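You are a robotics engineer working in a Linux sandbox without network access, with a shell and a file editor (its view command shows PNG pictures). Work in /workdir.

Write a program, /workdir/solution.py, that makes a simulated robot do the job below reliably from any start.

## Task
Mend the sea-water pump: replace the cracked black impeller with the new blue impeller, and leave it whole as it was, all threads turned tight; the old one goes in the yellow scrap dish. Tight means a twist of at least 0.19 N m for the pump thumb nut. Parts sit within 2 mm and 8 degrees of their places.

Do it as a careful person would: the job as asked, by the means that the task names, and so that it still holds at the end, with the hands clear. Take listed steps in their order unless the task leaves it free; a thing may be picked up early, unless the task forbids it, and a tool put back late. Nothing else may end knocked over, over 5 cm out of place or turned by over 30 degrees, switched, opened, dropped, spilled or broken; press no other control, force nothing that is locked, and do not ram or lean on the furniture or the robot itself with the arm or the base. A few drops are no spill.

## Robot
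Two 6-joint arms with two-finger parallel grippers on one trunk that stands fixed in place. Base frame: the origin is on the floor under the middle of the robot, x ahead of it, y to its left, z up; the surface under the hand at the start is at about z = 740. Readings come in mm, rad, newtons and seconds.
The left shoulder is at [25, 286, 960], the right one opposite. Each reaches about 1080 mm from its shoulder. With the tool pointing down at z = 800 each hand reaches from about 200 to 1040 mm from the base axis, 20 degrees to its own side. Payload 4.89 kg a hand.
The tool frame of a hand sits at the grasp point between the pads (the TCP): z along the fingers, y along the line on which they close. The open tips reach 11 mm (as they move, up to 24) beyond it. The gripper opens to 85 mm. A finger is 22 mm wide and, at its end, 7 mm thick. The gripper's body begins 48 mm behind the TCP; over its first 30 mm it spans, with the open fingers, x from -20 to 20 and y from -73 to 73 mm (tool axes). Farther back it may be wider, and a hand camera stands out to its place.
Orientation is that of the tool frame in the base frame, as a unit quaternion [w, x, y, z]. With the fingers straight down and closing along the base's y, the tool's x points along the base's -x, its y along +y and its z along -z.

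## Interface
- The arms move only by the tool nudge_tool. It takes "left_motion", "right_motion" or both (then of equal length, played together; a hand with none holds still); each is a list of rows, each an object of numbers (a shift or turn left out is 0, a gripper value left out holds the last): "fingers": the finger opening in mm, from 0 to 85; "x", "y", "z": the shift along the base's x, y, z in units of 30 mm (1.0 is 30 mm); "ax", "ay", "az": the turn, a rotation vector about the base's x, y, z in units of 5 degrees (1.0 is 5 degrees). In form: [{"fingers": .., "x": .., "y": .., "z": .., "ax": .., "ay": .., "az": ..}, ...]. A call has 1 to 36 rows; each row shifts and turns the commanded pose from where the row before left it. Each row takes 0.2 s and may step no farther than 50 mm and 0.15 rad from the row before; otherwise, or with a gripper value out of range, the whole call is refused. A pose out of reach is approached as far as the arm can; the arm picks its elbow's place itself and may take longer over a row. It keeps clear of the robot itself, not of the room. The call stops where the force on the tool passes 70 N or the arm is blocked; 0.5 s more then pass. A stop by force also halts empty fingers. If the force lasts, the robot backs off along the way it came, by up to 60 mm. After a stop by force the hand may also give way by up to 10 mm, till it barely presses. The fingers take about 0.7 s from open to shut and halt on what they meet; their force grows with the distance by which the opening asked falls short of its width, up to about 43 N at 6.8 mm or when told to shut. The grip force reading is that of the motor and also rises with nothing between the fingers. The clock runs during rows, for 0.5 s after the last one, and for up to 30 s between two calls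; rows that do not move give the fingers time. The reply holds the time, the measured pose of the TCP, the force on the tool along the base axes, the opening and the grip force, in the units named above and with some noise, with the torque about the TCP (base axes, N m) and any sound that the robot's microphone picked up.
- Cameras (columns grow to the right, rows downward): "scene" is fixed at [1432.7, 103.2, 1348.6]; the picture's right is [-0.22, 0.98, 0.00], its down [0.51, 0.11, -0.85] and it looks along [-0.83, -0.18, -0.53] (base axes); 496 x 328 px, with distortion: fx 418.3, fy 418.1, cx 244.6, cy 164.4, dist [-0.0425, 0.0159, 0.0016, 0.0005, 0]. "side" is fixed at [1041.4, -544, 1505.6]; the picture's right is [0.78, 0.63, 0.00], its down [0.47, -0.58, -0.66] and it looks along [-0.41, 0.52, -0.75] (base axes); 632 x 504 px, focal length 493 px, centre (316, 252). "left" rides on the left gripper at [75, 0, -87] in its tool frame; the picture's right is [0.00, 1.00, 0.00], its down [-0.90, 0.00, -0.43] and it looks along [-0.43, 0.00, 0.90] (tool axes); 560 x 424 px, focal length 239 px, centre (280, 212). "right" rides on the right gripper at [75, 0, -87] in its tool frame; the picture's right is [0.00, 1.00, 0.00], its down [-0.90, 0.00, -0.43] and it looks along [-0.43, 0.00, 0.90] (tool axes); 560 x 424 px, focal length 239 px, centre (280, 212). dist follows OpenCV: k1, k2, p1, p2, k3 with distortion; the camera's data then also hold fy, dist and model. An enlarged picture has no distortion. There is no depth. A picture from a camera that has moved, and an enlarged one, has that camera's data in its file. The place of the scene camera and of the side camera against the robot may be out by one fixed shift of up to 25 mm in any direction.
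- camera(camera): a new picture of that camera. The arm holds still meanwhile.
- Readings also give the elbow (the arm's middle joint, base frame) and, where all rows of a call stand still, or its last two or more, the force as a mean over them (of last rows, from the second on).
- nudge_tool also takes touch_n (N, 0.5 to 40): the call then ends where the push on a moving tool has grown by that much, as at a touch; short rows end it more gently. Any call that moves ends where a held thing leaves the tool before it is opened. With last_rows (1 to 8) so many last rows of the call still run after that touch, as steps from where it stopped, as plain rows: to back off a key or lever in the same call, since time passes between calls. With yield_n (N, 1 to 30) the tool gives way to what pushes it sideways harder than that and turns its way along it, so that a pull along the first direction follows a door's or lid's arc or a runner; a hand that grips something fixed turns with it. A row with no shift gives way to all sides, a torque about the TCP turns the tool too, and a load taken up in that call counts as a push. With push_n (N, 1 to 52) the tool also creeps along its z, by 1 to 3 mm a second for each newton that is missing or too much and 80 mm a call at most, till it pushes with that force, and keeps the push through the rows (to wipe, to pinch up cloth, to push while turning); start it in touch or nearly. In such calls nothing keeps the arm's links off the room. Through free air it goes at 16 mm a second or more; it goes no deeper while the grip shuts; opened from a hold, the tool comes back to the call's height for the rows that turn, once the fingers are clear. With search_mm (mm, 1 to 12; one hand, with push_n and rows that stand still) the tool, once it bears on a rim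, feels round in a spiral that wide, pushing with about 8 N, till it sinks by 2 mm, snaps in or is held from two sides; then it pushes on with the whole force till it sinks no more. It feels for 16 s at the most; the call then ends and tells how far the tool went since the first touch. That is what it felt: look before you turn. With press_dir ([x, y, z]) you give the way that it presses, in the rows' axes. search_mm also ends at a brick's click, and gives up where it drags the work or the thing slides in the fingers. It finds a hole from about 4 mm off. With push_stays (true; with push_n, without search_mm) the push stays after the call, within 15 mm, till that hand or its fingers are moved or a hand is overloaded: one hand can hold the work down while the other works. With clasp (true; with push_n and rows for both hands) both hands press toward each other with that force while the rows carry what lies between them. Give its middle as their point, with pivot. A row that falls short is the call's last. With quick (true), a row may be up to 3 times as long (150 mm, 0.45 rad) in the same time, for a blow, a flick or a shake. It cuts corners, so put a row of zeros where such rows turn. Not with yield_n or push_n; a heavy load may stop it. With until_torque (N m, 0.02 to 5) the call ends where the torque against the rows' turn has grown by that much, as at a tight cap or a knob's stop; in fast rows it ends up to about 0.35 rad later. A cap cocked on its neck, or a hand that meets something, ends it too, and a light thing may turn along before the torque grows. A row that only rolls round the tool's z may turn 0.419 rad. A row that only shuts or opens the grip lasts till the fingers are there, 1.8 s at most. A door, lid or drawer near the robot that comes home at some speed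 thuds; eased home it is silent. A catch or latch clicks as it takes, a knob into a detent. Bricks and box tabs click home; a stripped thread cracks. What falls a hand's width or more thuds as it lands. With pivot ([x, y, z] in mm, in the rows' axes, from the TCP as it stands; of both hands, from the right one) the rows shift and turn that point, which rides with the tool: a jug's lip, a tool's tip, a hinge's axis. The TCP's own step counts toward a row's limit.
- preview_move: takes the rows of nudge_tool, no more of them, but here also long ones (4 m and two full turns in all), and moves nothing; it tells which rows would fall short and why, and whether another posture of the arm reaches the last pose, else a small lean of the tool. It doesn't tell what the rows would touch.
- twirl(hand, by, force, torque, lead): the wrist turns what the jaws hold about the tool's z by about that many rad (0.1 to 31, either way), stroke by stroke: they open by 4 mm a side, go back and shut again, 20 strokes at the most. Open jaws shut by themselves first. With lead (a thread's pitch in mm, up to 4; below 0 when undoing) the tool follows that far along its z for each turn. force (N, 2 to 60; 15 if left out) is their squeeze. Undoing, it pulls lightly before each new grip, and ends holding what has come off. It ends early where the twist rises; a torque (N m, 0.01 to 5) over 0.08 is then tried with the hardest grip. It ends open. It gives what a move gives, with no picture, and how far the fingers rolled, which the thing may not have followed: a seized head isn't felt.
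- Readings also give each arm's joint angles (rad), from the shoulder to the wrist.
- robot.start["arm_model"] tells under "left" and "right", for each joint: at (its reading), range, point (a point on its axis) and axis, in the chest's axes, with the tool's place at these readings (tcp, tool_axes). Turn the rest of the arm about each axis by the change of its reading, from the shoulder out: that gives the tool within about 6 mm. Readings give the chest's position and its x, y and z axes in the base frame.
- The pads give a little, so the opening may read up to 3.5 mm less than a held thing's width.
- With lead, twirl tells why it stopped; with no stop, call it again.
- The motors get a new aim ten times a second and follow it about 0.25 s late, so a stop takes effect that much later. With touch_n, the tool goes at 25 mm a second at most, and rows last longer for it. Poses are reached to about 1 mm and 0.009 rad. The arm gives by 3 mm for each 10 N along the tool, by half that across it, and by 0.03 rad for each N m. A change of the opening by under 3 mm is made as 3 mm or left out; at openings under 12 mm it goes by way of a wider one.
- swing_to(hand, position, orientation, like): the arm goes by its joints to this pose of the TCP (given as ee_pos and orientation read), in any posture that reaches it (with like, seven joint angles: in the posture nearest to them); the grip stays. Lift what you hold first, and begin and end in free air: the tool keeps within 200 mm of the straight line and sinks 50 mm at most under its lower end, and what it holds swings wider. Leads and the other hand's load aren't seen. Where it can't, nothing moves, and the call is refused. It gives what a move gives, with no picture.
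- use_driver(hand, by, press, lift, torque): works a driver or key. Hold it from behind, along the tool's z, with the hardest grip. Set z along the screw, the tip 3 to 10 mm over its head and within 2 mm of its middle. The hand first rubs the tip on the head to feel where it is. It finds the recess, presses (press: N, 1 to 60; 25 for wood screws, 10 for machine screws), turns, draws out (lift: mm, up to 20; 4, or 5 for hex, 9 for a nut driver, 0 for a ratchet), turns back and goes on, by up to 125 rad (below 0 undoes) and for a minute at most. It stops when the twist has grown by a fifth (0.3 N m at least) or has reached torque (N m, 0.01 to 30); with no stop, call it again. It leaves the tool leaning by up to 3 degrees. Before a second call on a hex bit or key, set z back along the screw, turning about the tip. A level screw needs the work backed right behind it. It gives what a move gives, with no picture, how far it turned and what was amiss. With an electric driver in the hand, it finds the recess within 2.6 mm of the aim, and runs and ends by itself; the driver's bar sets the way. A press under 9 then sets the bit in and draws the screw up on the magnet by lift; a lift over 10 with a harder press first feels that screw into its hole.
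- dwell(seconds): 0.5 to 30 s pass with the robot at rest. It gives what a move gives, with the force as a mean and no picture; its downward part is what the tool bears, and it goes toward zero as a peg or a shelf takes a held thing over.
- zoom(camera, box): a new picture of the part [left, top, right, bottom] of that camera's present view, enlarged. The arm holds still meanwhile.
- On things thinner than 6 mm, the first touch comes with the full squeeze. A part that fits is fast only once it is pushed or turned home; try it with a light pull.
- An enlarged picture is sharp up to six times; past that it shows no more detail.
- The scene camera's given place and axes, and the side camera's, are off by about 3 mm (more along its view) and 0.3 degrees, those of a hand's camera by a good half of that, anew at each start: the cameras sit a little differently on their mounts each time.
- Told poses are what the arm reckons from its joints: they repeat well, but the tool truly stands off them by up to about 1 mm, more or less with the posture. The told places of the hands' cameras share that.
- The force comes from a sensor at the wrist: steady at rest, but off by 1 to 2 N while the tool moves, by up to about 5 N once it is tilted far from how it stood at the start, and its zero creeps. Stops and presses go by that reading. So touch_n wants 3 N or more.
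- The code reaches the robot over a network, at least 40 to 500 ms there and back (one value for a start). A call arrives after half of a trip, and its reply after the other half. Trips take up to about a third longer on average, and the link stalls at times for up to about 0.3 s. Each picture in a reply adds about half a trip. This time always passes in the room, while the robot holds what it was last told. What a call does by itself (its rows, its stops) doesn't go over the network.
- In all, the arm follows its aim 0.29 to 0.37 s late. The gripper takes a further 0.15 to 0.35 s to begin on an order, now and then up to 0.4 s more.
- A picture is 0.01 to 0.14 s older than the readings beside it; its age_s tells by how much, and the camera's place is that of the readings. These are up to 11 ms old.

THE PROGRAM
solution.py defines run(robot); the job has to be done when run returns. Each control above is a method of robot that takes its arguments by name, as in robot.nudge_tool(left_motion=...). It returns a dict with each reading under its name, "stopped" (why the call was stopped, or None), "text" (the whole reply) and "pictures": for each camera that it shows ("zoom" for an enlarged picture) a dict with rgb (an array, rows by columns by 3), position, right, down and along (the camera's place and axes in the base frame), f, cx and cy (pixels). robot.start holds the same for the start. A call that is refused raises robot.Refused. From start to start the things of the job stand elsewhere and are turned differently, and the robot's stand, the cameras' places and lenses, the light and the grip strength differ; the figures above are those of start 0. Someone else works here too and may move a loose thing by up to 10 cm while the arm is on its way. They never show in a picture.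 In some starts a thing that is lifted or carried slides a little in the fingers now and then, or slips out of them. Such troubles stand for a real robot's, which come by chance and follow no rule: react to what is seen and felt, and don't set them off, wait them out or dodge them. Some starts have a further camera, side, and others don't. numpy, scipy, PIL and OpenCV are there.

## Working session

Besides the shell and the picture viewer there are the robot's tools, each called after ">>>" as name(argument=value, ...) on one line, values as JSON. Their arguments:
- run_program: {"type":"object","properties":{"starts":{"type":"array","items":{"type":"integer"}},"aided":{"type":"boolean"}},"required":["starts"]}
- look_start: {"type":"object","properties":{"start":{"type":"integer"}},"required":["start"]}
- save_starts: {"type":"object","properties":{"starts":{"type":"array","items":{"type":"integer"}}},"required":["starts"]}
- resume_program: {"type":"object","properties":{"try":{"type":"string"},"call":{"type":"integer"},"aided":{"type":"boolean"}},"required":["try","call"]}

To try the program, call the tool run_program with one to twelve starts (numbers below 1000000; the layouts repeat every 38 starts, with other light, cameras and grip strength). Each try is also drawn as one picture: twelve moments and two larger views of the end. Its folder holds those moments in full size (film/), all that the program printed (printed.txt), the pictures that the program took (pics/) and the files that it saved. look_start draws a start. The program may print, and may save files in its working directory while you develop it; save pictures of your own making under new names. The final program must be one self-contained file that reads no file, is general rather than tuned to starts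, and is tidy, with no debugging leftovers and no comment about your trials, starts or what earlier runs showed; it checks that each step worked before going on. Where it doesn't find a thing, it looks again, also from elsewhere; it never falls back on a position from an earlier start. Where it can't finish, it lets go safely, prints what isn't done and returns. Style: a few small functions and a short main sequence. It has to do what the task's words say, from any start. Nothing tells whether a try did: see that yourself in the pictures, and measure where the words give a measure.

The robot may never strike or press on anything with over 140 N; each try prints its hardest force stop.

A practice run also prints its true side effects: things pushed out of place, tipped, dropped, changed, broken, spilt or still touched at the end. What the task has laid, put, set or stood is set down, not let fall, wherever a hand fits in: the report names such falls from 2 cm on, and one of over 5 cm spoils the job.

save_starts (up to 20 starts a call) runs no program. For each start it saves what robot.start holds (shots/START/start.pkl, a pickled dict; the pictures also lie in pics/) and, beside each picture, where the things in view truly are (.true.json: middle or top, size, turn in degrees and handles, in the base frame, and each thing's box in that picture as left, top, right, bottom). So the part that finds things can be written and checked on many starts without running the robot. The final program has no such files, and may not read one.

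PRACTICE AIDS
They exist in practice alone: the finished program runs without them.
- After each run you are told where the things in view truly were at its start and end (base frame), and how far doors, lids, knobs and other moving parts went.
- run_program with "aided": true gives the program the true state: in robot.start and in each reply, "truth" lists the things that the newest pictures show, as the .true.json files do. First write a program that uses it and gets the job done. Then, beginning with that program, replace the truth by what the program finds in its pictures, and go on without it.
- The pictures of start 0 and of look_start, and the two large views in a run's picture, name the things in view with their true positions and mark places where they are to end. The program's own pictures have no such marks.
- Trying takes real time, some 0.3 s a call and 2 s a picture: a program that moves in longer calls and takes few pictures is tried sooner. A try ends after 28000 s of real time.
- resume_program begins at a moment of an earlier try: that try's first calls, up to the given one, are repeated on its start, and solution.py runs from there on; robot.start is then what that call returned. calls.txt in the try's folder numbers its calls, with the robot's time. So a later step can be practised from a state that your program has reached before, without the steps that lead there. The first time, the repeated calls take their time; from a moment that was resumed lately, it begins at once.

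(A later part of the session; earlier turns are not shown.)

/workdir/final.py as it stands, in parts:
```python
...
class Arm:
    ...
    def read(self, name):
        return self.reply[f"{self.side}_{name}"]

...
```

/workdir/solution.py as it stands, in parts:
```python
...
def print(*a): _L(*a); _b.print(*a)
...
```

>>> run_program(starts=[312,313,314,315,316,317,318,319,320,321,322,323])

```text
start 312: the program ran to its end; ended at 813 s after 436 calls; force stops 0; side effects: none; picture: runs/049_start312/film.png
truly, at the start (base frame, mm): new blue impeller middle [678.0, 110.0, 760.0], turned 165.0 degrees; pump chamber middle [845.0, 46.0, 808.0], turned 180.0 degrees; pump cover middle [845.0, 46.0, 830.0], turned -180.0 degrees; pump thumb nut middle [845.0, 16.0, 833.0], turned -180.0 degrees; pump thumb nut middle [879.0, 74.0, 833.0], turned -180.0 degrees; pump thumb nut middle [811.0, 74.0, 833.0], turned -180.0 degrees; yellow scrap dish inside top [545.0, 60.0, 753.0], turned -180.0 degrees; pump leaflet middle [731.0, -229.0, 873.0], turned -174.0 degrees; yellow scrap dish middle [545.0, 60.0, 761.0], turned -180.0 degrees
truly, at the end (base frame, mm): new blue impeller middle [846.0, 54.0, 806.0], turned 120.0 degrees; pump chamber middle [846.0, 45.0, 808.0], turned 180.0 degrees; pump cover middle [846.0, 45.0, 830.0], turned 180.0 degrees; pump thumb nut middle [846.0, 15.0, 833.0], turned 83.0 degrees; pump thumb nut middle [880.0, 74.0, 833.0], turned 46.0 degrees; pump thumb nut middle [812.0, 74.0, 833.0], turned 69.0 degrees; cracked black impeller middle [545.0, 58.0, 764.0], turned -179.0 degrees; yellow scrap dish inside top [546.0, 59.0, 753.0], turned 180.0 degrees; yellow scrap dish middle [546.0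, 59.0, 761.0], turned 180.0 degrees
The pump is mended.

start 313: the program ran to its end; ended at 1014 s after 434 calls; force stops 0; side effects: none; picture: runs/049_start313/film.png
truly, at the start (base frame, mm): new blue impeller middle [660.0, 90.0, 760.0], turned -72.0 degrees; pump chamber middle [795.0, -4.0, 808.0], turned 180.0 degrees; pump cover middle [795.0, -4.0, 830.0], turned 180.0 degrees; pump thumb nut middle [795.0, -34.0, 833.0], turned 180.0 degrees; pump thumb nut middle [829.0, 24.0, 833.0], turned 180.0 degrees; pump thumb nut middle [761.0, 24.0, 833.0], turned 180.0 degrees; yellow scrap dish inside top [495.0, 10.0, 753.0], turned 180.0 degrees; pump leaflet middle [761.0, -273.0, 873.0], turned -174.0 degrees; pump pedestal middle [795.0, 5.0, 793.0], turned 180.0 degrees; yellow scrap dish middle [495.0, 10.0, 761.0], turned 180.0 degrees; pump kit board middle [795.0, 30.0, 744.0], turned 180.0 degrees
truly, at the end (base frame, mm): new blue impeller middle [795.0, 6.0, 806.0], turned -120.0 degrees; pump chamber middle [794.0, -3.0, 808.0], turned 180.0 degrees; pump cover middle [795.0, -2.0, 830.0], turned -180.0 degrees; pump thumb nut middle [795.0, -33.0, 833.0], turned 85.0 degrees; pump thumb nut middle [828.0, 26.0, 833.0], turned 58.0 degrees; pump thumb nut middle [761.0, 26.0, 833.0], turned 68.0 degrees; cracked black impeller middle [494.0, 11.0, 764.0], turned 180.0 degrees; yellow scrap dish inside top [495.0, 11.0, 753.0], turned 180.0 degrees; yellow scrap dish middle [495.0, 11.0, 761.0], turned 180.0 degrees
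Trouble: a part slipped out of the fingers.
The pump is mended.

start 314: the program ran to its end; ended at 965 s after 468 calls; force stops 0; side effects: none; picture: runs/049_start314/film.png
truly, at the start (base frame, mm): new blue impeller middle [587.0, 4.0, 760.0], turned 167.0 degrees; pump chamber middle [795.0, -104.0, 808.0], turned 180.0 degrees; pump cover middle [795.0, -104.0, 830.0], turned 180.0 degrees; pump thumb nut middle [795.0, -134.0, 833.0], turned 180.0 degrees; pump thumb nut middle [829.0, -76.0, 833.0], turned 180.0 degrees; pump thumb nut middle [761.0, -76.0, 833.0], turned 180.0 degrees; yellow scrap dish inside top [495.0, -90.0, 753.0], turned 180.0 degrees; pump leaflet middle [716.0, -377.0, 873.0], turned 179.0 degrees; pump pedestal middle [795.0, -95.0, 793.0], turned 180.0 degrees
truly, at the end (base frame, mm): new blue impeller middle [795.0, -96.0, 806.0], turned -180.0 degrees; pump chamber middle [794.0, -106.0, 808.0], turned 180.0 degrees; pump cover middle [794.0, -105.0, 830.0], turned 179.0 degrees; pump thumb nut middle [794.0, -135.0, 833.0], turned 53.0 degrees; pump thumb nut middle [828.0, -77.0, 833.0], turned 42.0 degrees; pump thumb nut middle [761.0, -77.0, 833.0], turned 65.0 degrees; cracked black impeller middle [495.0, -92.0, 764.0], turned -180.0 degrees; yellow scrap dish inside top [495.0, -91.0, 753.0], turned 180.0 degrees; yellow scrap dish middle [495.0, -91.0, 761.0], turned 180.0 degrees
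Trouble: a part slipped out of the fingers.
Trouble: the thumb nut has moved.
The pump is mended.

start 315: the program ran to its end; ended at 904 s after 435 calls; force stops 0; side effects: none; picture: runs/049_start315/film.png
truly, at the start (base frame, mm): new blue impeller middle [672.0, 220.0, 760.0], turned -136.0 degrees; pump chamber middle [795.0, 46.0, 808.0], turned 180.0 degrees; pump cover middle [795.0, 46.0, 830.0], turned 180.0 degrees; pump thumb nut middle [795.0, 16.0, 833.0], turned 180.0 degrees; pump thumb nut middle [829.0, 74.0, 833.0], turned 180.0 degrees; pump thumb nut middle [761.0, 74.0, 833.0], turned 180.0 degrees; yellow scrap dish inside top [495.0, 60.0, 753.0], turned 180.0 degrees; pump leaflet middle [809.0, -213.0, 873.0], turned -179.0 degrees; yellow scrap dish middle [495.0, 60.0, 761.0], turned 180.0 degrees; pump pedestal middle [795.0, 55.0, 793.0], turned 180.0 degrees
truly, at the end (base frame, mm): new blue impeller middle [795.0, 56.0, 806.0], turned -120.0 degrees; pump chamber middle [795.0, 46.0, 808.0], turned 180.0 degrees; pump cover middle [795.0, 47.0, 830.0], turned 180.0 degrees; pump thumb nut middle [795.0, 17.0, 833.0], turned 83.0 degrees; pump thumb nut middle [829.0, 75.0, 833.0], turned 47.0 degrees; pump thumb nut middle [761.0, 75.0, 833.0], turned 79.0 degrees; cracked black impeller middle [496.0, 61.0, 764.0], turned -180.0 degrees; yellow scrap dish inside top [495.0, 60.0, 753.0], turned 180.0 degrees; yellow scrap dish middle [495.0, 60.0, 761.0], turned 180.0 degrees
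truly, parts that move: blue mailer left front ear turns from 90 (shut) to 0 (open) degrees: -0 at the start, -0 to -0 on the way, -0 at the end
The pump is mended.

start 316: the program ran to its end; ended at 1097 s after 457 calls; force stops 0; side effects: none; picture: runs/049_start316/film.png
truly, at the start (base frame, mm): new blue impeller middle [741.0, 81.0, 760.0], turned -25.0 degrees; pump chamber middle [895.0, -104.0, 808.0], turned 180.0 degrees; pump cover middle [895.0, -104.0, 830.0], turned 180.0 degrees; pump thumb nut middle [895.0, -134.0, 833.0], turned 180.0 degrees; pump thumb nut middle [929.0, -76.0, 833.0], turned 180.0 degrees; pump thumb nut middle [861.0, -76.0, 833.0], turned 180.0 degrees; yellow scrap dish inside top [595.0, -90.0, 753.0], turned 180.0 degrees; yellow scrap dish middle [595.0, -90.0, 761.0], turned 180.0 degrees
truly, at the end (base frame, mm): new blue impeller middle [896.0, -96.0, 806.0], turned -1.0 degrees; pump chamber middle [896.0, -105.0, 808.0], turned 178.0 degrees; pump cover middle [896.0, -105.0, 830.0], turned 179.0 degrees; pump thumb nut middle [896.0, -135.0, 833.0], turned 98.0 degrees; pump thumb nut middle [931.0, -77.0, 833.0], turned 50.0 degrees; pump thumb nut middle [863.0, -76.0, 833.0], turned 85.0 degrees; cracked black impeller middle [597.0, -91.0, 764.0], turned -180.0 degrees; yellow scrap dish inside top [596.0, -90.0, 753.0], turned 180.0 degrees; yellow scrap dish middle [596.0, -90.0, 761.0], turned 180.0 degrees
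The pump is mended.

start 317: the program ran to its end; ended at 915 s after 486 calls; force stops 0; side effects: none; picture: runs/049_start317/film.png
truly, at the start (base frame, mm): new blue impeller middle [620.0, 59.0, 760.0], turned -73.0 degrees; pump chamber middle [845.0, -54.0, 808.0], turned 180.0 degrees; pump cover middle [845.0, -54.0, 830.0], turned 180.0 degrees; pump thumb nut middle [845.0, -84.0, 833.0], turned 180.0 degrees; pump thumb nut middle [879.0, -26.0, 833.0], turned 180.0 degrees; pump thumb nut middle [811.0, -26.0, 833.0], turned 180.0 degrees; yellow scrap dish inside top [545.0, -40.0, 753.0], turned 180.0 degrees; pump leaflet middle [822.0, -305.0, 873.0], turned 178.0 degrees; yellow scrap dish middle [545.0, -40.0, 761.0], turned 180.0 degrees
truly, at the end (base frame, mm): new blue impeller middle [845.0, -45.0, 806.0], turned -59.0 degrees; pump chamber middle [845.0, -54.0, 808.0], turned -179.0 degrees; pump cover middle [845.0, -54.0, 830.0], turned -180.0 degrees; pump thumb nut middle [846.0, -84.0, 833.0], turned 67.0 degrees; pump thumb nut middle [879.0, -25.0, 833.0], turned 48.0 degrees; pump thumb nut middle [811.0, -25.0, 833.0], turned 69.0 degrees; cracked black impeller middle [545.0, -40.0, 764.0], turned 180.0 degrees; yellow scrap dish inside top [545.0, -40.0, 753.0], turned 180.0 degrees; yellow scrap dish middle [545.0, -40.0, 761.0], turned 180.0 degrees
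Trouble: the chamber has slid in the fingers.
The pump is mended.

start 318: the program ran to its end; ended at 842 s after 425 calls; force stops 0; side effects: none; picture: runs/049_start318/film.png
truly, at the start (base frame, mm): new blue impeller middle [644.0, -1.0, 760.0], turned 158.0 degrees; pump chamber middle [795.0, -104.0, 808.0], turned 180.0 degrees; pump cover middle [795.0, -104.0, 830.0], turned -180.0 degrees; pump thumb nut middle [795.0, -134.0, 833.0], turned -180.0 degrees; pump thumb nut middle [829.0, -76.0, 833.0], turned -180.0 degrees; pump thumb nut middle [761.0, -76.0, 833.0], turned -180.0 degrees; yellow scrap dish inside top [495.0, -90.0, 753.0], turned -180.0 degrees; pump leaflet middle [837.0, -371.0, 873.0], turned -175.0 degrees; yellow scrap dish middle [495.0, -90.0, 761.0], turned -180.0 degrees
truly, at the end (base frame, mm): new blue impeller middle [796.0, -94.0, 806.0], turned -120.0 degrees; pump chamber middle [796.0, -103.0, 808.0], turned 180.0 degrees; pump cover middle [796.0, -103.0, 830.0], turned 180.0 degrees; pump thumb nut middle [796.0, -133.0, 833.0], turned 84.0 degrees; pump thumb nut middle [830.0, -75.0, 833.0], turned 77.0 degrees; pump thumb nut middle [762.0, -74.0, 833.0], turned 82.0 degrees; cracked black impeller middle [496.0, -88.0, 764.0], turned 180.0 degrees; yellow scrap dish inside top [496.0, -89.0, 753.0], turned -180.0 degrees; yellow scrap dish middle [496.0, -89.0, 761.0], turned -180.0 degrees
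The pump is mended.

start 319: the program ran to its end; ended at 935 s after 462 calls; force stops 0; side effects: none; picture: runs/049_start319/film.png
truly, at the start (base frame, mm): new blue impeller middle [654.0, 152.0, 760.0], turned 111.0 degrees; pump chamber middle [845.0, -4.0, 808.0], turned 180.0 degrees; pump cover middle [845.0, -4.0, 830.0], turned 180.0 degrees; pump thumb nut middle [845.0, -34.0, 833.0], turned 180.0 degrees; pump thumb nut middle [879.0, 24.0, 833.0], turned 180.0 degrees; pump thumb nut middle [811.0, 24.0, 833.0], turned 180.0 degrees; yellow scrap dish inside top [545.0, 10.0, 753.0], turned 180.0 degrees; pump leaflet middle [764.0, -277.0, 873.0], turned 174.0 degrees; yellow scrap dish middle [545.0, 10.0, 761.0], turned 180.0 degrees
truly, at the end (base frame, mm): new blue impeller middle [847.0, 5.0, 806.0], turned 60.0 degrees; pump chamber middle [847.0, -4.0, 808.0], turned 180.0 degrees; pump cover middle [847.0, -4.0, 830.0], turned 180.0 degrees; pump thumb nut middle [847.0, -34.0, 833.0], turned 86.0 degrees; pump thumb nut middle [881.0, 25.0, 833.0], turned 46.0 degrees; pump thumb nut middle [813.0, 25.0, 833.0], turned 63.0 degrees; cracked black impeller middle [546.0, 10.0, 764.0], turned -120.0 degrees; yellow scrap dish inside top [545.0, 9.0, 753.0], turned 180.0 degrees; yellow scrap dish middle [545.0, 9.0, 761.0], turned 180.0 degrees
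The pump is mended.

start 320: the program ran to its end; ended at 919 s after 450 calls; force stops 0; side effects: none; picture: runs/049_start320/film.png
truly, at the start (base frame, mm): new blue impeller middle [690.0, 51.0, 760.0], turned -69.0 degrees; pump chamber middle [845.0, -54.0, 808.0], turned 180.0 degrees; pump cover middle [845.0, -54.0, 830.0], turned 180.0 degrees; pump thumb nut middle [845.0, -84.0, 833.0], turned 180.0 degrees; pump thumb nut middle [879.0, -26.0, 833.0], turned 180.0 degrees; pump thumb nut middle [811.0, -26.0, 833.0], turned 180.0 degrees; yellow scrap dish inside top [545.0, -40.0, 753.0], turned 180.0 degrees; pump leaflet middle [868.0, -316.0, 873.0], turned 178.0 degrees; yellow scrap dish middle [545.0, -40.0, 761.0], turned 180.0 degrees
truly, at the end (base frame, mm): new blue impeller middle [844.0, -47.0, 806.0], turned -61.0 degrees; pump chamber middle [844.0, -56.0, 808.0], turned 179.0 degrees; pump cover middle [844.0, -56.0, 830.0], turned 179.0 degrees; pump thumb nut middle [843.0, -86.0, 833.0], turned 84.0 degrees; pump thumb nut middle [878.0, -28.0, 833.0], turned 60.0 degrees; pump thumb nut middle [811.0, -27.0, 833.0], turned 80.0 degrees; cracked black impeller middle [547.0, -41.0, 764.0], turned 180.0 degrees; yellow scrap dish inside top [545.0, -41.0, 753.0], turned 180.0 degrees; yellow scrap dish middle [545.0, -41.0, 761.0], turned 180.0 degrees
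The pump is mended.

start 321: the program ran to its end; ended at 899 s after 450 calls; force stops 0; side effects: none; picture: runs/049_start321/film.png
truly, at the start (base frame, mm): new blue impeller middle [564.0, 48.0, 760.0], turned 23.0 degrees; pump chamber middle [795.0, -104.0, 808.0], turned 180.0 degrees; pump cover middle [795.0, -104.0, 830.0], turned -180.0 degrees; pump thumb nut middle [795.0, -134.0, 833.0], turned -180.0 degrees; pump thumb nut middle [829.0, -76.0, 833.0], turned -180.0 degrees; pump thumb nut middle [761.0, -76.0, 833.0], turned -180.0 degrees; yellow scrap dish inside top [495.0, -90.0, 753.0], turned -180.0 degrees; pump leaflet middle [813.0, -378.0, 873.0], turned 179.0 degrees; yellow scrap dish middle [495.0, -90.0, 761.0], turned -180.0 degrees
truly, at the end (base frame, mm): new blue impeller middle [796.0, -96.0, 806.0], turned 60.0 degrees; pump chamber middle [796.0, -105.0, 808.0], turned 180.0 degrees; pump cover middle [796.0, -105.0, 830.0], turned 180.0 degrees; pump thumb nut middle [796.0, -135.0, 833.0], turned 87.0 degrees; pump thumb nut middle [830.0, -76.0, 833.0], turned 40.0 degrees; pump thumb nut middle [762.0, -76.0, 833.0], turned 70.0 degrees; cracked black impeller middle [496.0, -92.0, 764.0], turned 179.0 degrees; yellow scrap dish inside top [496.0, -91.0, 753.0], turned -180.0 degrees; yellow scrap dish middle [496.0, -91.0, 761.0], turned -180.0 degrees
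Trouble: a part slipped out of the fingers.
The pump is mended.

start 322: the program ran to its end; ended at 839 s after 424 calls; force stops 0; side effects: none; picture: runs/049_start322/film.png
truly, at the start (base frame, mm): new blue impeller middle [659.0, 41.0, 760.0], turned 81.0 degrees; pump chamber middle [795.0, -104.0, 808.0], turned 180.0 degrees; pump cover middle [795.0, -104.0, 830.0], turned 180.0 degrees; pump thumb nut middle [795.0, -134.0, 833.0], turned 180.0 degrees; pump thumb nut middle [829.0, -76.0, 833.0], turned 180.0 degrees; pump thumb nut middle [761.0, -76.0, 833.0], turned 180.0 degrees; yellow scrap dish inside top [495.0, -90.0, 753.0], turned 180.0 degrees; yellow scrap dish middle [495.0, -90.0, 761.0], turned 180.0 degrees; pump leaflet middle [791.0, -372.0, 873.0], turned 178.0 degrees
truly, at the end (base frame, mm): new blue impeller middle [794.0, -95.0, 806.0], turned 120.0 degrees; pump chamber middle [794.0, -105.0, 808.0], turned -180.0 degrees; pump cover middle [794.0, -105.0, 830.0], turned 180.0 degrees; pump thumb nut middle [794.0, -134.0, 833.0], turned 66.0 degrees; pump thumb nut middle [828.0, -76.0, 833.0], turned 76.0 degrees; pump thumb nut middle [760.0, -76.0, 833.0], turned 67.0 degrees; cracked black impeller middle [494.0, -89.0, 764.0], turned 180.0 degrees; yellow scrap dish inside top [494.0, -90.0, 753.0], turned 180.0 degrees; yellow scrap dish middle [494.0, -90.0, 761.0], turned 180.0 degrees
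The pump is mended.

start 323: the program ran to its end; ended at 897 s after 471 calls; force stops 0; side effects: none; picture: runs/049_start323/film.png
truly, at the start (base frame, mm): new blue impeller middle [711.0, -23.0, 760.0], turned 75.0 degrees; pump chamber middle [895.0, -154.0, 808.0], turned 180.0 degrees; pump cover middle [895.0, -154.0, 830.0], turned -180.0 degrees; pump thumb nut middle [895.0, -184.0, 833.0], turned -180.0 degrees; pump thumb nut middle [929.0, -126.0, 833.0], turned -180.0 degrees; pump thumb nut middle [861.0, -126.0, 833.0], turned -180.0 degrees; yellow scrap dish inside top [595.0, -140.0, 753.0], turned -180.0 degrees; pump leaflet middle [856.0, -421.0, 873.0], turned 176.0 degrees; yellow scrap dish middle [595.0, -140.0, 761.0], turned -180.0 degrees
truly, at the end (base frame, mm): new blue impeller middle [898.0, -144.0, 806.0], turned 121.0 degrees; pump chamber middle [898.0, -153.0, 808.0], turned -180.0 degrees; pump cover middle [899.0, -154.0, 830.0], turned -180.0 degrees; pump thumb nut middle [899.0, -183.0, 833.0], turned 85.0 degrees; pump thumb nut middle [932.0, -124.0, 833.0], turned 58.0 degrees; pump thumb nut middle [865.0, -125.0, 833.0], turned 67.0 degrees; cracked black impeller middle [595.0, -140.0, 764.0], turned -120.0 degrees; yellow scrap dish inside top [594.0, -140.0, 753.0], turned 180.0 degrees; yellow scrap dish middle [594.0, -140.0, 761.0], turned 180.0 degrees
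Trouble: the chamber has slid in the fingers.
The pump is mended.
```

```bash
cd /workdir && cat build.sh && sh build.sh final && wc -l solution.py && cmp solution.py final.py; python3 -c "import ast;ast.parse(open('solution.py').read());print('ok')"; grep -n "open(\|pickle\|truth\|imwrite\|\.save(" solution.py
```

```text
cd /workdir; cat src/1_parts.py src/2_vision.py src/3_arm.py src/4_job.py > final.py
if [ "$1" = final ]; then cp final.py solution.py; else cat final.py src/9_dev.py $1 > solution.py; fi
python3 -m py_compile solution.py && wc -l final.py
1029 final.py
1029 solution.py
ok
```

```bash
cd /workdir && sed -n 1,420p solution.py
```

```text
"""Replace the impeller of the sea-water pump.

One arm takes off the thumb nuts, the cover and the chamber, swaps the impeller
and builds the pump up again. Things are found by fitting their outlines to the
pictures of that arm's hand camera. Lengths are in mm and angles in degrees,
unless said otherwise; a pose is a 4 x 4 matrix in the base frame.
"""
from dataclasses import dataclass, replace
from itertools import chain

import cv2
import numpy as np
from scipy.optimize import least_squares
from scipy.spatial.transform import Rotation


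class Trouble(Exception):
    """A step did not work."""


# ---------------------------------------------------------------- geometry

def pose(x=0.0, y=0.0, z=0.0, yaw=0.0):
    return moved([x, y, z, 0, 0, yaw])


def moved(step):
    """The pose for a shift and a rotation vector."""
    out = np.eye(4)
    out[:3, :3] = Rotation.from_rotvec(step[3:], degrees=True).as_matrix()
    out[:3, 3] = step[:3]
    return out


def pitched(angle):
    return moved([0, 0, 0, 0, angle, 0])


def place(frame, points):
    return np.asarray(points) @ frame[:3, :3].T + frame[:3, 3]


def yaw_of(frame):
    return np.degrees(np.arctan2(frame[1, 0], frame[0, 0]))


def tilt_of(frame):
    return np.degrees(np.arccos(np.clip(frame[2, 2], -1, 1)))


def wrap(angle, period=360.0):
    return (angle + period / 2) % period - period / 2


def turned_like(at, yaw, period):
    """The pose turned by whole periods till it is nearest to this yaw."""
    return at @ pose(yaw=period * round(wrap(yaw - yaw_of(at)) / period))


def turned(at, period):
    """The pose at each of these turns round its z axis."""
    return [at @ pose(yaw=yaw) for yaw in range(0, 360, period)]


def upright(at, z):
    """The pose stood upright, at this height."""
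    return pose(*at[:2, 3], z, yaw_of(at))


def apart(a, b):
    """The level distance between two poses."""
    return np.linalg.norm(a[:2, 3] - b[:2, 3])


# ---------------------------------------------------------------- the parts
# An outline is an array of short pieces of edge, each given by its two ends.

def pieces(points):
    return np.stack([points[:-1], points[1:]], 1)


def arc(radius, z, x=0.0, span=(0, 360), step=0.8):
    a = np.radians(np.linspace(*span, max(2, int(np.radians(np.ptp(span)) * radius / step)) + 1))
    return pieces(np.c_[x + radius * np.cos(a), radius * np.sin(a), np.full(len(a), z)])


def line(start, end, step=0.8):
    return pieces(np.linspace(start, end, max(1, round(np.linalg.norm(np.subtract(end, start)) / step)) + 1))


def around(angles, *edges):
    """The edges, repeated at these angles round the z axis."""
    return np.vstack([place(pose(yaw=angle), np.vstack(edges)) for angle in angles])


@dataclass(eq=False)
class Part:
    """A kind of thing. Its origin is the middle of its foot."""
    name: str
    outline: np.ndarray
    face: float                 # the height of the face that shows most of the outline
    period: float               # the turn after which it looks the same
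    radius: float
    colour: tuple               # a ring on that face, and the least and most share of blue on it
    holds: list = None          # the hand's poses on it
    fingers: tuple = None       # the opening to go round it, the one asked to hold it, and its width
    plain: float = 0.4          # how much of the ring has to show the colour
    keyed: bool = False         # whether it has to go back turned just as it was
    soft: bool = False
    tumbles: tuple = ()         # how it looks when it has fallen over, and its pose then

    @property
    def turn(self):
        """The turn after which it fits the same."""
        return 360 if self.keyed else self.period


STUDS = (150, 270, 30)          # their directions from the pump's axis
STUD_CIRCLE = 39.0
NUT_HEAD = (0, 0, 10)           # the middle of a nut's knurled head
KNURL = around(range(0, 360, 15), line((12.36, -1.05, 0), (11.66, 0, 0), 0.6),
               line((11.66, 0, 0), (12.36, 1.05, 0), 0.6), arc(12.41, 0, span=(5.5, 9.5)))
NUT_TOP = np.vstack([arc(3.3, 15, step=0.3), KNURL + [0, 0, 15]])
NUT_FOOT = np.vstack([arc(3.3, 0.8, step=0.3), arc(7, 0.5, step=0.3), KNURL + [0, 0, 5.2]])
NUT_SIDE = np.vstack([
    arc(7, 0.5, span=(105, 255), step=0.6), arc(7, 5.1, span=(105, 255), step=0.6),
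    around((90, 270), line((7, 0, 0.5), (7, 0, 4.5), 0.4)),
    around(range(120, 241, 15), *(line((x, y, 6), (x, y, 14), 2) for x, y in ((12.36, -1), (11.66, 0), (12.36, 1))))])
COVER_TOP = np.vstack([
    arc(9, 18.85), arc(10.5, 17.35),
    around(STUDS, arc(8, 4.4, STUD_CIRCLE, (-100, 100)), arc(4.47, 5, STUD_CIRCLE), arc(3.4, 3.9, STUD_CIRCLE),
           arc(27.85, 5, span=(20, 100)))])
CHAMBER_TOP = np.vstack([
    arc(12.9, 25.4, step=1.2), arc(24.95, 25.9, step=2), arc(26.8, 25.9, step=1.2),
    around(STUDS, arc(8, 25.3, STUD_CIRCLE, (-100, 100)), arc(4.4, 26, STUD_CIRCLE), arc(3.4, 24.75, STUD_CIRCLE),
           arc(28.5, 25.2, span=(20, 100), step=2))])
VANES = np.vstack([
    arc(7.73, 22),
    around(range(0, 360, 60), arc(10.54, 22, span=(11, 49)), arc(2.2, 22, 19.88, (-120, 120), 0.6),
           line((11, -1.5, 22), (17.5, -1.5, 22)), line((11, 1.5, 22), (17.5, 1.5, 22)))])
PLATE_RIM = around((0, 180), line((94.5, -68, 12), (94.5, 68, 12), 3), line((93, 69.4, 12), (-93, 69.4, 12), 3))
DISH_RIM = around(range(0, 360, 90), *(line((x, -42, 25), (x, 42, 25), 2) for x in (52, 55)))
PUMP_BULK = np.vstack([arc(37, 16), arc(29, 77), arc(10.5, 91), around(STUDS, arc(8, 77, STUD_CIRCLE)),
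                       around((0, 180), arc(9, 68, 46))])

NUT = Part("thumb nut", NUT_TOP, face=15, period=15, radius=13, colour=(8, 0.25, 0.42),
           holds=turned(pose(z=27.5), 15), fingers=(35, 12, 24.4))
NUT.tumbles = [(replace(NUT, outline=place(rest, edges), face=face, period=period, plain=0.7), rest)
               for edges, rest, face, period in ((NUT_FOOT, pose(z=15) @ pitched(180), 12, 15),
                                                 (NUT_SIDE, pose(-10, 0, 12.4) @ pitched(90), 19, 360),
                                                 (NUT_TOP, pose(-6, 0, 4.5) @ pitched(37.5), 16, 360))]
COVER = Part("cover", COVER_TOP, face=5, period=120, radius=47, colour=(9, 0, 0.28),    # the chamber is open there
             holds=turned(pose(z=33), 30), fingers=(33, 13, 20.8), plain=0.75, keyed=True)
CHAMBER = Part("chamber", CHAMBER_TOP, face=26, period=120, radius=57, colour=(19, 0, 0.29),
               holds=[pose(0, -9.4, 24.5, yaw) for yaw in (0, 180)], fingers=(85, 60, 75.6), keyed=True)
OLD_IMPELLER = Part("old impeller", VANES, face=22, period=60, radius=22, colour=(9.1, 0, 0.42),
                    holds=turned(pose(z=28.5, yaw=90), 60), fingers=(52, 36, 44.1))
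NEW_IMPELLER = Part("new impeller", VANES, face=22, period=60, radius=22, colour=(9.1, 0.42, 1),
                    holds=turned(pose(z=28, yaw=90), 60), fingers=(52, 39, 44.1), soft=True)
PLATE = Part("pump", PLATE_RIM, face=12, period=180, radius=118, colour=(62, 0.39, 1))
DISH = Part("scrap dish", DISH_RIM, face=25, period=90, radius=75, colour=(30, 0, 0.23))

# ---------------------------------------------------------------- vision

class View:
    """A picture of a hand camera, with the camera's corrected pose."""

    def __init__(self, picture, mount):
        self.rgb = picture["rgb"].astype(np.float32)
        self.f = picture["f"]
        self.centre = np.array([picture["cx"], picture["cy"]]) - 0.5
        self.told = np.eye(4)
        self.told[:3] = np.column_stack([picture[k] for k in ("right", "down", "along", "position")])
        self.camera = self.told @ mount
        self.slopes, self.grain = slopes(self.rgb)

    def project(self, points, camera=None):
        camera = self.camera if camera is None else camera
        seen = (points - camera[:3, 3]) @ camera[:3, :3]
        return self.centre + self.f * seen[..., :2] / np.maximum(seen[..., 2:], 1)

    def top_view(self, centre, z, half, pixel):
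        """The level square round centre as seen from above (rows: y, columns: x), and its points."""
        steps = np.arange(-half, half + pixel / 2, pixel)
        points = np.stack(np.broadcast_arrays(centre[0] + steps, centre[1] + steps[:, None], z), -1)
        shrink = pixel * self.f / np.linalg.norm(self.camera[:3, 3] - [*centre[:2], z])
        smooth = cv2.GaussianBlur(self.rgb, (0, 0), 0.4 * shrink) if shrink > 1 else self.rgb
        return sample(smooth, self.project(points), np.nan), points


def sample(image, pixels, outside=0.0):
    return cv2.remap(image, pixels.astype(np.float32), None, cv2.INTER_LINEAR, borderValue=(outside,) * 4)


def slopes(rgb):
    """The colour gradients along columns and rows, and the size of those that are only grain."""
    smooth = cv2.GaussianBlur(np.sqrt(rgb + 10), (0, 0), 1.0)
    gx, gy = (cv2.Sobel(smooth, cv2.CV_32F, dx, 1 - dx, scale=1 / 8) for dx in (1, 0))
    grain = np.nanpercentile(np.sqrt((gx ** 2 + gy ** 2).sum(-1)), 30)
    return (np.nan_to_num(gx), np.nan_to_num(gy)), max(grain, 0.01)


def candidates(view, part, z, centre, radius, count):
    """The poses, with the foot at z and within radius of centre, where the part's outline matches best."""
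    pixel = max(part.radius / 60, min(radius / 100, part.radius / 14), 0.4)
    ray = view.camera[:3, 3] - [*centre, z + part.face]
    yaws = np.arange(0, part.period, np.degrees(2 * pixel / part.radius))
    outlines = np.array([place(pose(z=-part.face, yaw=yaw), part.outline) for yaw in yaws])
    outlines = (outlines[..., :2] - outlines[..., 2:] * ray[:2] / ray[2]) / pixel       # as they show on the face
    half = int(np.abs(outlines).max()) + 2
    top, points = view.top_view(centre, z + part.face, radius + half * pixel, pixel)
    if np.isnan(top).mean() > 0.98:
        return []
    (gx, gy), grain = slopes(top)
    power = (gx ** 2 + gy ** 2).sum(-1) + (4 * grain) ** 2
    directions = np.dstack([(gy ** 2 - gx ** 2).sum(-1) / power, -2 * (gx * gy).sum(-1) / power])
    scores = []
    for outline in outlines:
        columns, rows = np.round(outline.mean(1)).astype(int).T + half
        twice = 2 * np.angle((outline[:, 1] - outline[:, 0]) @ [1, 1j])
        stencil = np.zeros((2 * half + 1, 2 * half + 1, 2), np.float32)
        np.add.at(stencil, (rows, columns), np.c_[np.cos(twice), np.sin(twice)])
        scores.append(cv2.matchTemplate(directions, stencil, cv2.TM_CCORR))
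    best, turn = np.max(scores, 0), yaws[np.argmax(scores, 0)]
    points = points[half:-half, half:-half]
    found = []
    for _ in range(count):
        peak = np.unravel_index(best.argmax(), best.shape)
        found.append(pose(*points[peak][:2], z, turn[peak]))
        best[np.linalg.norm(points - points[peak], axis=-1) < max(3 * pixel + 1, radius / 10)] = -np.inf
    return found


def edges_near(view, part, at, reach):
    """For each piece of the outline: its normal in the picture, the nearest edge along it, and that edge's weight."""
    ends = view.project(place(at, part.outline))
    pixels, along = ends.mean(1), ends[:, 1] - ends[:, 0]
    along /= np.linalg.norm(along, axis=1, keepdims=True) + 1e-9
    normal = along[:, ::-1] * [1, -1]
    steps = np.arange(-np.ceil(2 * reach) - 1, np.ceil(2 * reach) + 2) / 2
    gx, gy = (sample(g, pixels[:, None] + steps[:, None] * normal[:, None]) for g in view.slopes)
    across, lengthwise = (np.linalg.norm(gx * d[:, :1, None] + gy * d[:, 1:, None], axis=-1) for d in (normal, along))
    before, here, after = across[:, :-2], across[:, 1:-1], across[:, 2:]
    clear = np.maximum(here - 1.5 * lengthwise[:, 1:-1], 0) * (here >= before) * (here > after)
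    weight = clear ** 2 / (clear ** 2 + (2.5 * view.grain) ** 2)
    peak = np.arange(len(pixels)), (clear * np.exp(-(steps[1:-1] / reach) ** 2)).argmax(1)
    shift = (before - after)[peak] / np.minimum((before - 2 * here + after)[peak], -1e-9) / 4
    return normal, pixels + (steps[1:-1][peak[1]] + np.clip(shift, -0.3, 0.3))[:, None] * normal, weight[peak]


def fit(view, part, guess, spread):
    """Move the guess till the outline lies on the picture's edges; gives the pose and the share that does.

    spread tells how far the guess may be off in each of its shifts and turns; 0 holds one fixed.
    """
    def pixels(step):
        return view.project(place(guess @ moved(step), middles))

    middles = part.outline.mean(1)
    per_mm = view.f / np.linalg.norm(guess[:3, 3] - view.camera[:3, 3])
    step, prior = np.zeros(6), np.diag(1 / np.maximum(spread, 1e-4) ** 2)
    for reach in (max(1.5, part.radius / 25), max(1.1, part.radius / 50), 1.1, 0.8, 0.6, 0.4, 0.4):
        reach = max(reach * per_mm, 1 + reach)
        normal, edge, weight = edges_near(view, part, guess @ moved(step), reach)
        here = pixels(step)
        rates = np.column_stack([((pixels(step + 0.01 * unit) - here) * normal).sum(1) / 0.01 for unit in np.eye(6)])
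        start, gap = step, ((edge - here) * normal).sum(1)
        for _ in range(6):
            miss = gap - rates @ (step - start)
            trust = weight * 100 / len(gap) / (miss ** 2 + (0.3 * reach) ** 2)
            step = step + np.linalg.solve(rates.T * trust @ rates + prior, rates.T @ (trust * miss) - prior @ step)
    at = guess @ moved(step)
    _, edge, weight = edges_near(view, part, at, reach)
    return at, float(np.mean(weight * (np.linalg.norm(edge - pixels(step), axis=1) < 0.6 * reach)))


def blue_share(rgb):
    return rgb[..., 2] / (rgb.sum(-1) + 1)


def has_colour(view, part, at):
    ring, least, most = part.colour
    shares = blue_share(sample(view.rgb, view.project(place(at, arc(ring, part.face)[:, 0]))[None], np.nan))
    return np.mean((shares >= least) & (shares <= most)) > part.plain


def faces_camera(view, at):
    """Whether an outline at this pose shows broadly; seen edge-on, it would fit any straight edge."""
    ray = view.camera[:3, 3] - at[:3, 3]
    return ray @ at[:3, 2] > 0.3 * np.linalg.norm(ray)


LEVEL = (3, 3, 0, 0, 0, 5)
UPRIGHT = (3, 3, 3, 0, 0, 5)
ROLLED = (3, 3, 0, 8, 0, 5)
GRIPPED = (2, 2, 1, 1.5, 1.5, 3)
ASKEW = (3, 3, 6, 10, 10, 5)
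LEANS = [pose(yaw=way) @ pitched(tilt) @ pose(yaw=-way) for tilt in (15, 30, 48) for way in range(0, 360, 45)]
NUDGES = [moved(angle * axis) for angle in (-8, -4, 4, 8) for axis in np.eye(6)[3:]]


def ranked(view, part, guesses, spread):
    """The fits from these guesses that can be the part, the best first."""
    fits = sorted((fit(view, part, guess, spread) for guess in guesses), key=lambda found: -found[1])
    return [(at, share) for at, share in fits if faces_camera(view, at) and has_colour(view, part, at)]


def match(view, part, levels, centre, radius, spread=LEVEL):
    """The best fit of the part, standing at one of the levels near centre, and the share of it that shows."""
    guesses = [guess for z in levels for guess in candidates(view, part, z, centre, radius, 4)]
    return (ranked(view, part, guesses, spread) + [(None, 0.0)])[0]


def match_loose(view, part, levels, near, radius):
    """As match, for a part near this pose that may also have fallen over or lean on something."""
    looks, centre = [(part, np.eye(4)), *part.tumbles], near[:2, 3]
    fits = [(*match(view, look, levels, centre, radius, LEVEL if look is part else ROLLED), rest)
            for look, rest in looks]
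    for look, rest in looks[:2] if max(found[1] for found in fits) < 0.6 else []:
        raised = candidates(view, look, np.mean(levels) + 6, centre, radius, 3)
        guesses = [near] + [at @ pose(z=look.face) @ lean @ pose(z=-look.face) for at in raised for lean in LEANS]
        for _ in range(4):
            leaning = ranked(view, look, guesses, ASKEW)[:2]
            fits += [(at, share - 0.1, rest) for at, share in leaning]
            guesses = [at @ nudge for at, _ in leaning for nudge in NUDGES]
    at, share, rest = max(fits, key=lambda found: found[1])
    return at if at is None else at @ rest, share

# ---------------------------------------------------------------- the arm

FLIP = pitched(180)                     # from the tool's frame to the hand's, whose z points up
CLEAR = 890.0                           # the hand's height at which what it holds clears the pump
REACH = 896.0                           # from the arm's base, at that height
WRIST_RANGE = 160                       # either way
WRIST_OFFSET = 133                      # of the hand from the plane of its arm, inwards
WRIST = np.array([0, 0, 242])           # in the hand's frame
PADS = np.array([0, 0, -18])            # where they press, in the hand's frame
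LEAN = 18                               # how far the hand may lean towards its camera
FINEST = np.array([1.15] * 3 + [0.52] * 3)      # the smallest shifts and turns that the arm makes


def roll(angle, step=23.5):
    """Rows that turn the hand about its axis; above 0 is the way that undoes a nut."""
    count = int(np.ceil(abs(angle) / step))
    return [{"az": float(angle / count / 5)} for _ in range(count)]


def gap(start, end):
    """The shift and the rotation vector from one pose to another, in the base's axes."""
    turn = Rotation.from_matrix(end[:3, :3] @ start[:3, :3].T)
    return np.r_[end[:3, 3] - start[:3, 3], turn.as_rotvec(degrees=True)]


def shifted(at, step):
    """The pose after a shift and a turn on the spot, in the base's axes."""
    out = moved(step) @ at
    out[:3, 3] = at[:3, 3] + step[:3]
    return out


def clearance(hand, opening, points):
    """How far the nearest of the points is from the gripper, which widens upwards."""
    x, y, z = place(np.linalg.inv(hand), points).T
    half_x = np.interp(z, (10, 20, 70, 75), (11, 20, 20, 100))
    half_y = np.interp(z, (12, 20, 60), (8 + opening / 2, 25 + opening / 2, 63 + opening / 8))
    return np.max([abs(x) - half_x, abs(y) - half_y, -23 - z], 0).min()


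def righting(held):
    """The lean of the hand that brings what it holds nearest to upright."""
    return pitched(np.clip(np.degrees(np.arctan2(-held[0, 2], held[2, 2])), -LEAN, 65))


class Arm:
    """One arm, used with the fingers pointing down."""
    KEYS = ("x", "y", "z", "ax", "ay", "az")
    UNITS = np.array([30, 30, 30, 5, 5, 5])

    def __init__(self, robot, side):
        self.robot, self.side = robot, side
        self.reply = dict(robot.start)
        self.base = np.array(robot.start["arm_model"][side]["point"][0][:2])
        self.aim = self.hand            # the commanded pose
        self.dropped = False            # whether what it held has slipped out
        self.bumps = []                 # where the finger tips were when they met something
        self.mount = np.eye(4)          # the correction to the camera's told pose
        self.whole = View(robot.start["pictures"][side], self.mount)
        self.camera = np.linalg.inv(self.hand) @ self.whole.told

    def read(self, name):
        return self.reply[f"{self.side}_{name}"]

    @property
    def hand(self):
        tool = pose(*self.read("ee_pos"))
        tool[:3, :3] = Rotation.from_quat(np.roll(self.read("orientation"), -1)).as_matrix()
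        return tool @ FLIP

    def distance(self, points):
        return np.linalg.norm(np.asarray(points)[..., :2] - self.base, axis=-1)

    def within_reach(self, at):
        """The pose, drawn towards the arm's base if it is too far from it."""
        return pose(*(at[:2, 3] - self.base) * min(REACH / self.distance(at[:3, 3]) - 1, 0)) @ at

    def heading(self, at):
        """The hand's yaw at this place with the wrist in the middle of its range."""
        x, y = at[:2, 3] - self.base
        return np.degrees(np.arctan2(y, x) + np.sign(self.base[1]) * np.arcsin(WRIST_OFFSET / np.hypot(x, y)))

    def wrist(self, at):
        return wrap(yaw_of(at) - self.heading(at))

    def play(self, rows, **options):
        """Run the rows; tells whether a touch or a twist that the options ask for stopped them."""
        self.reply.update(self.robot.nudge_tool(**{f"{self.side}_motion": rows}, **options))
        stop = self.reply["stopped"] or ""
        for row in rows:
            self.aim = shifted(self.aim, self.UNITS * [row.get(key, 0) for key in self.KEYS])
        if stop or "out of reach" in self.reply["text"]:
```

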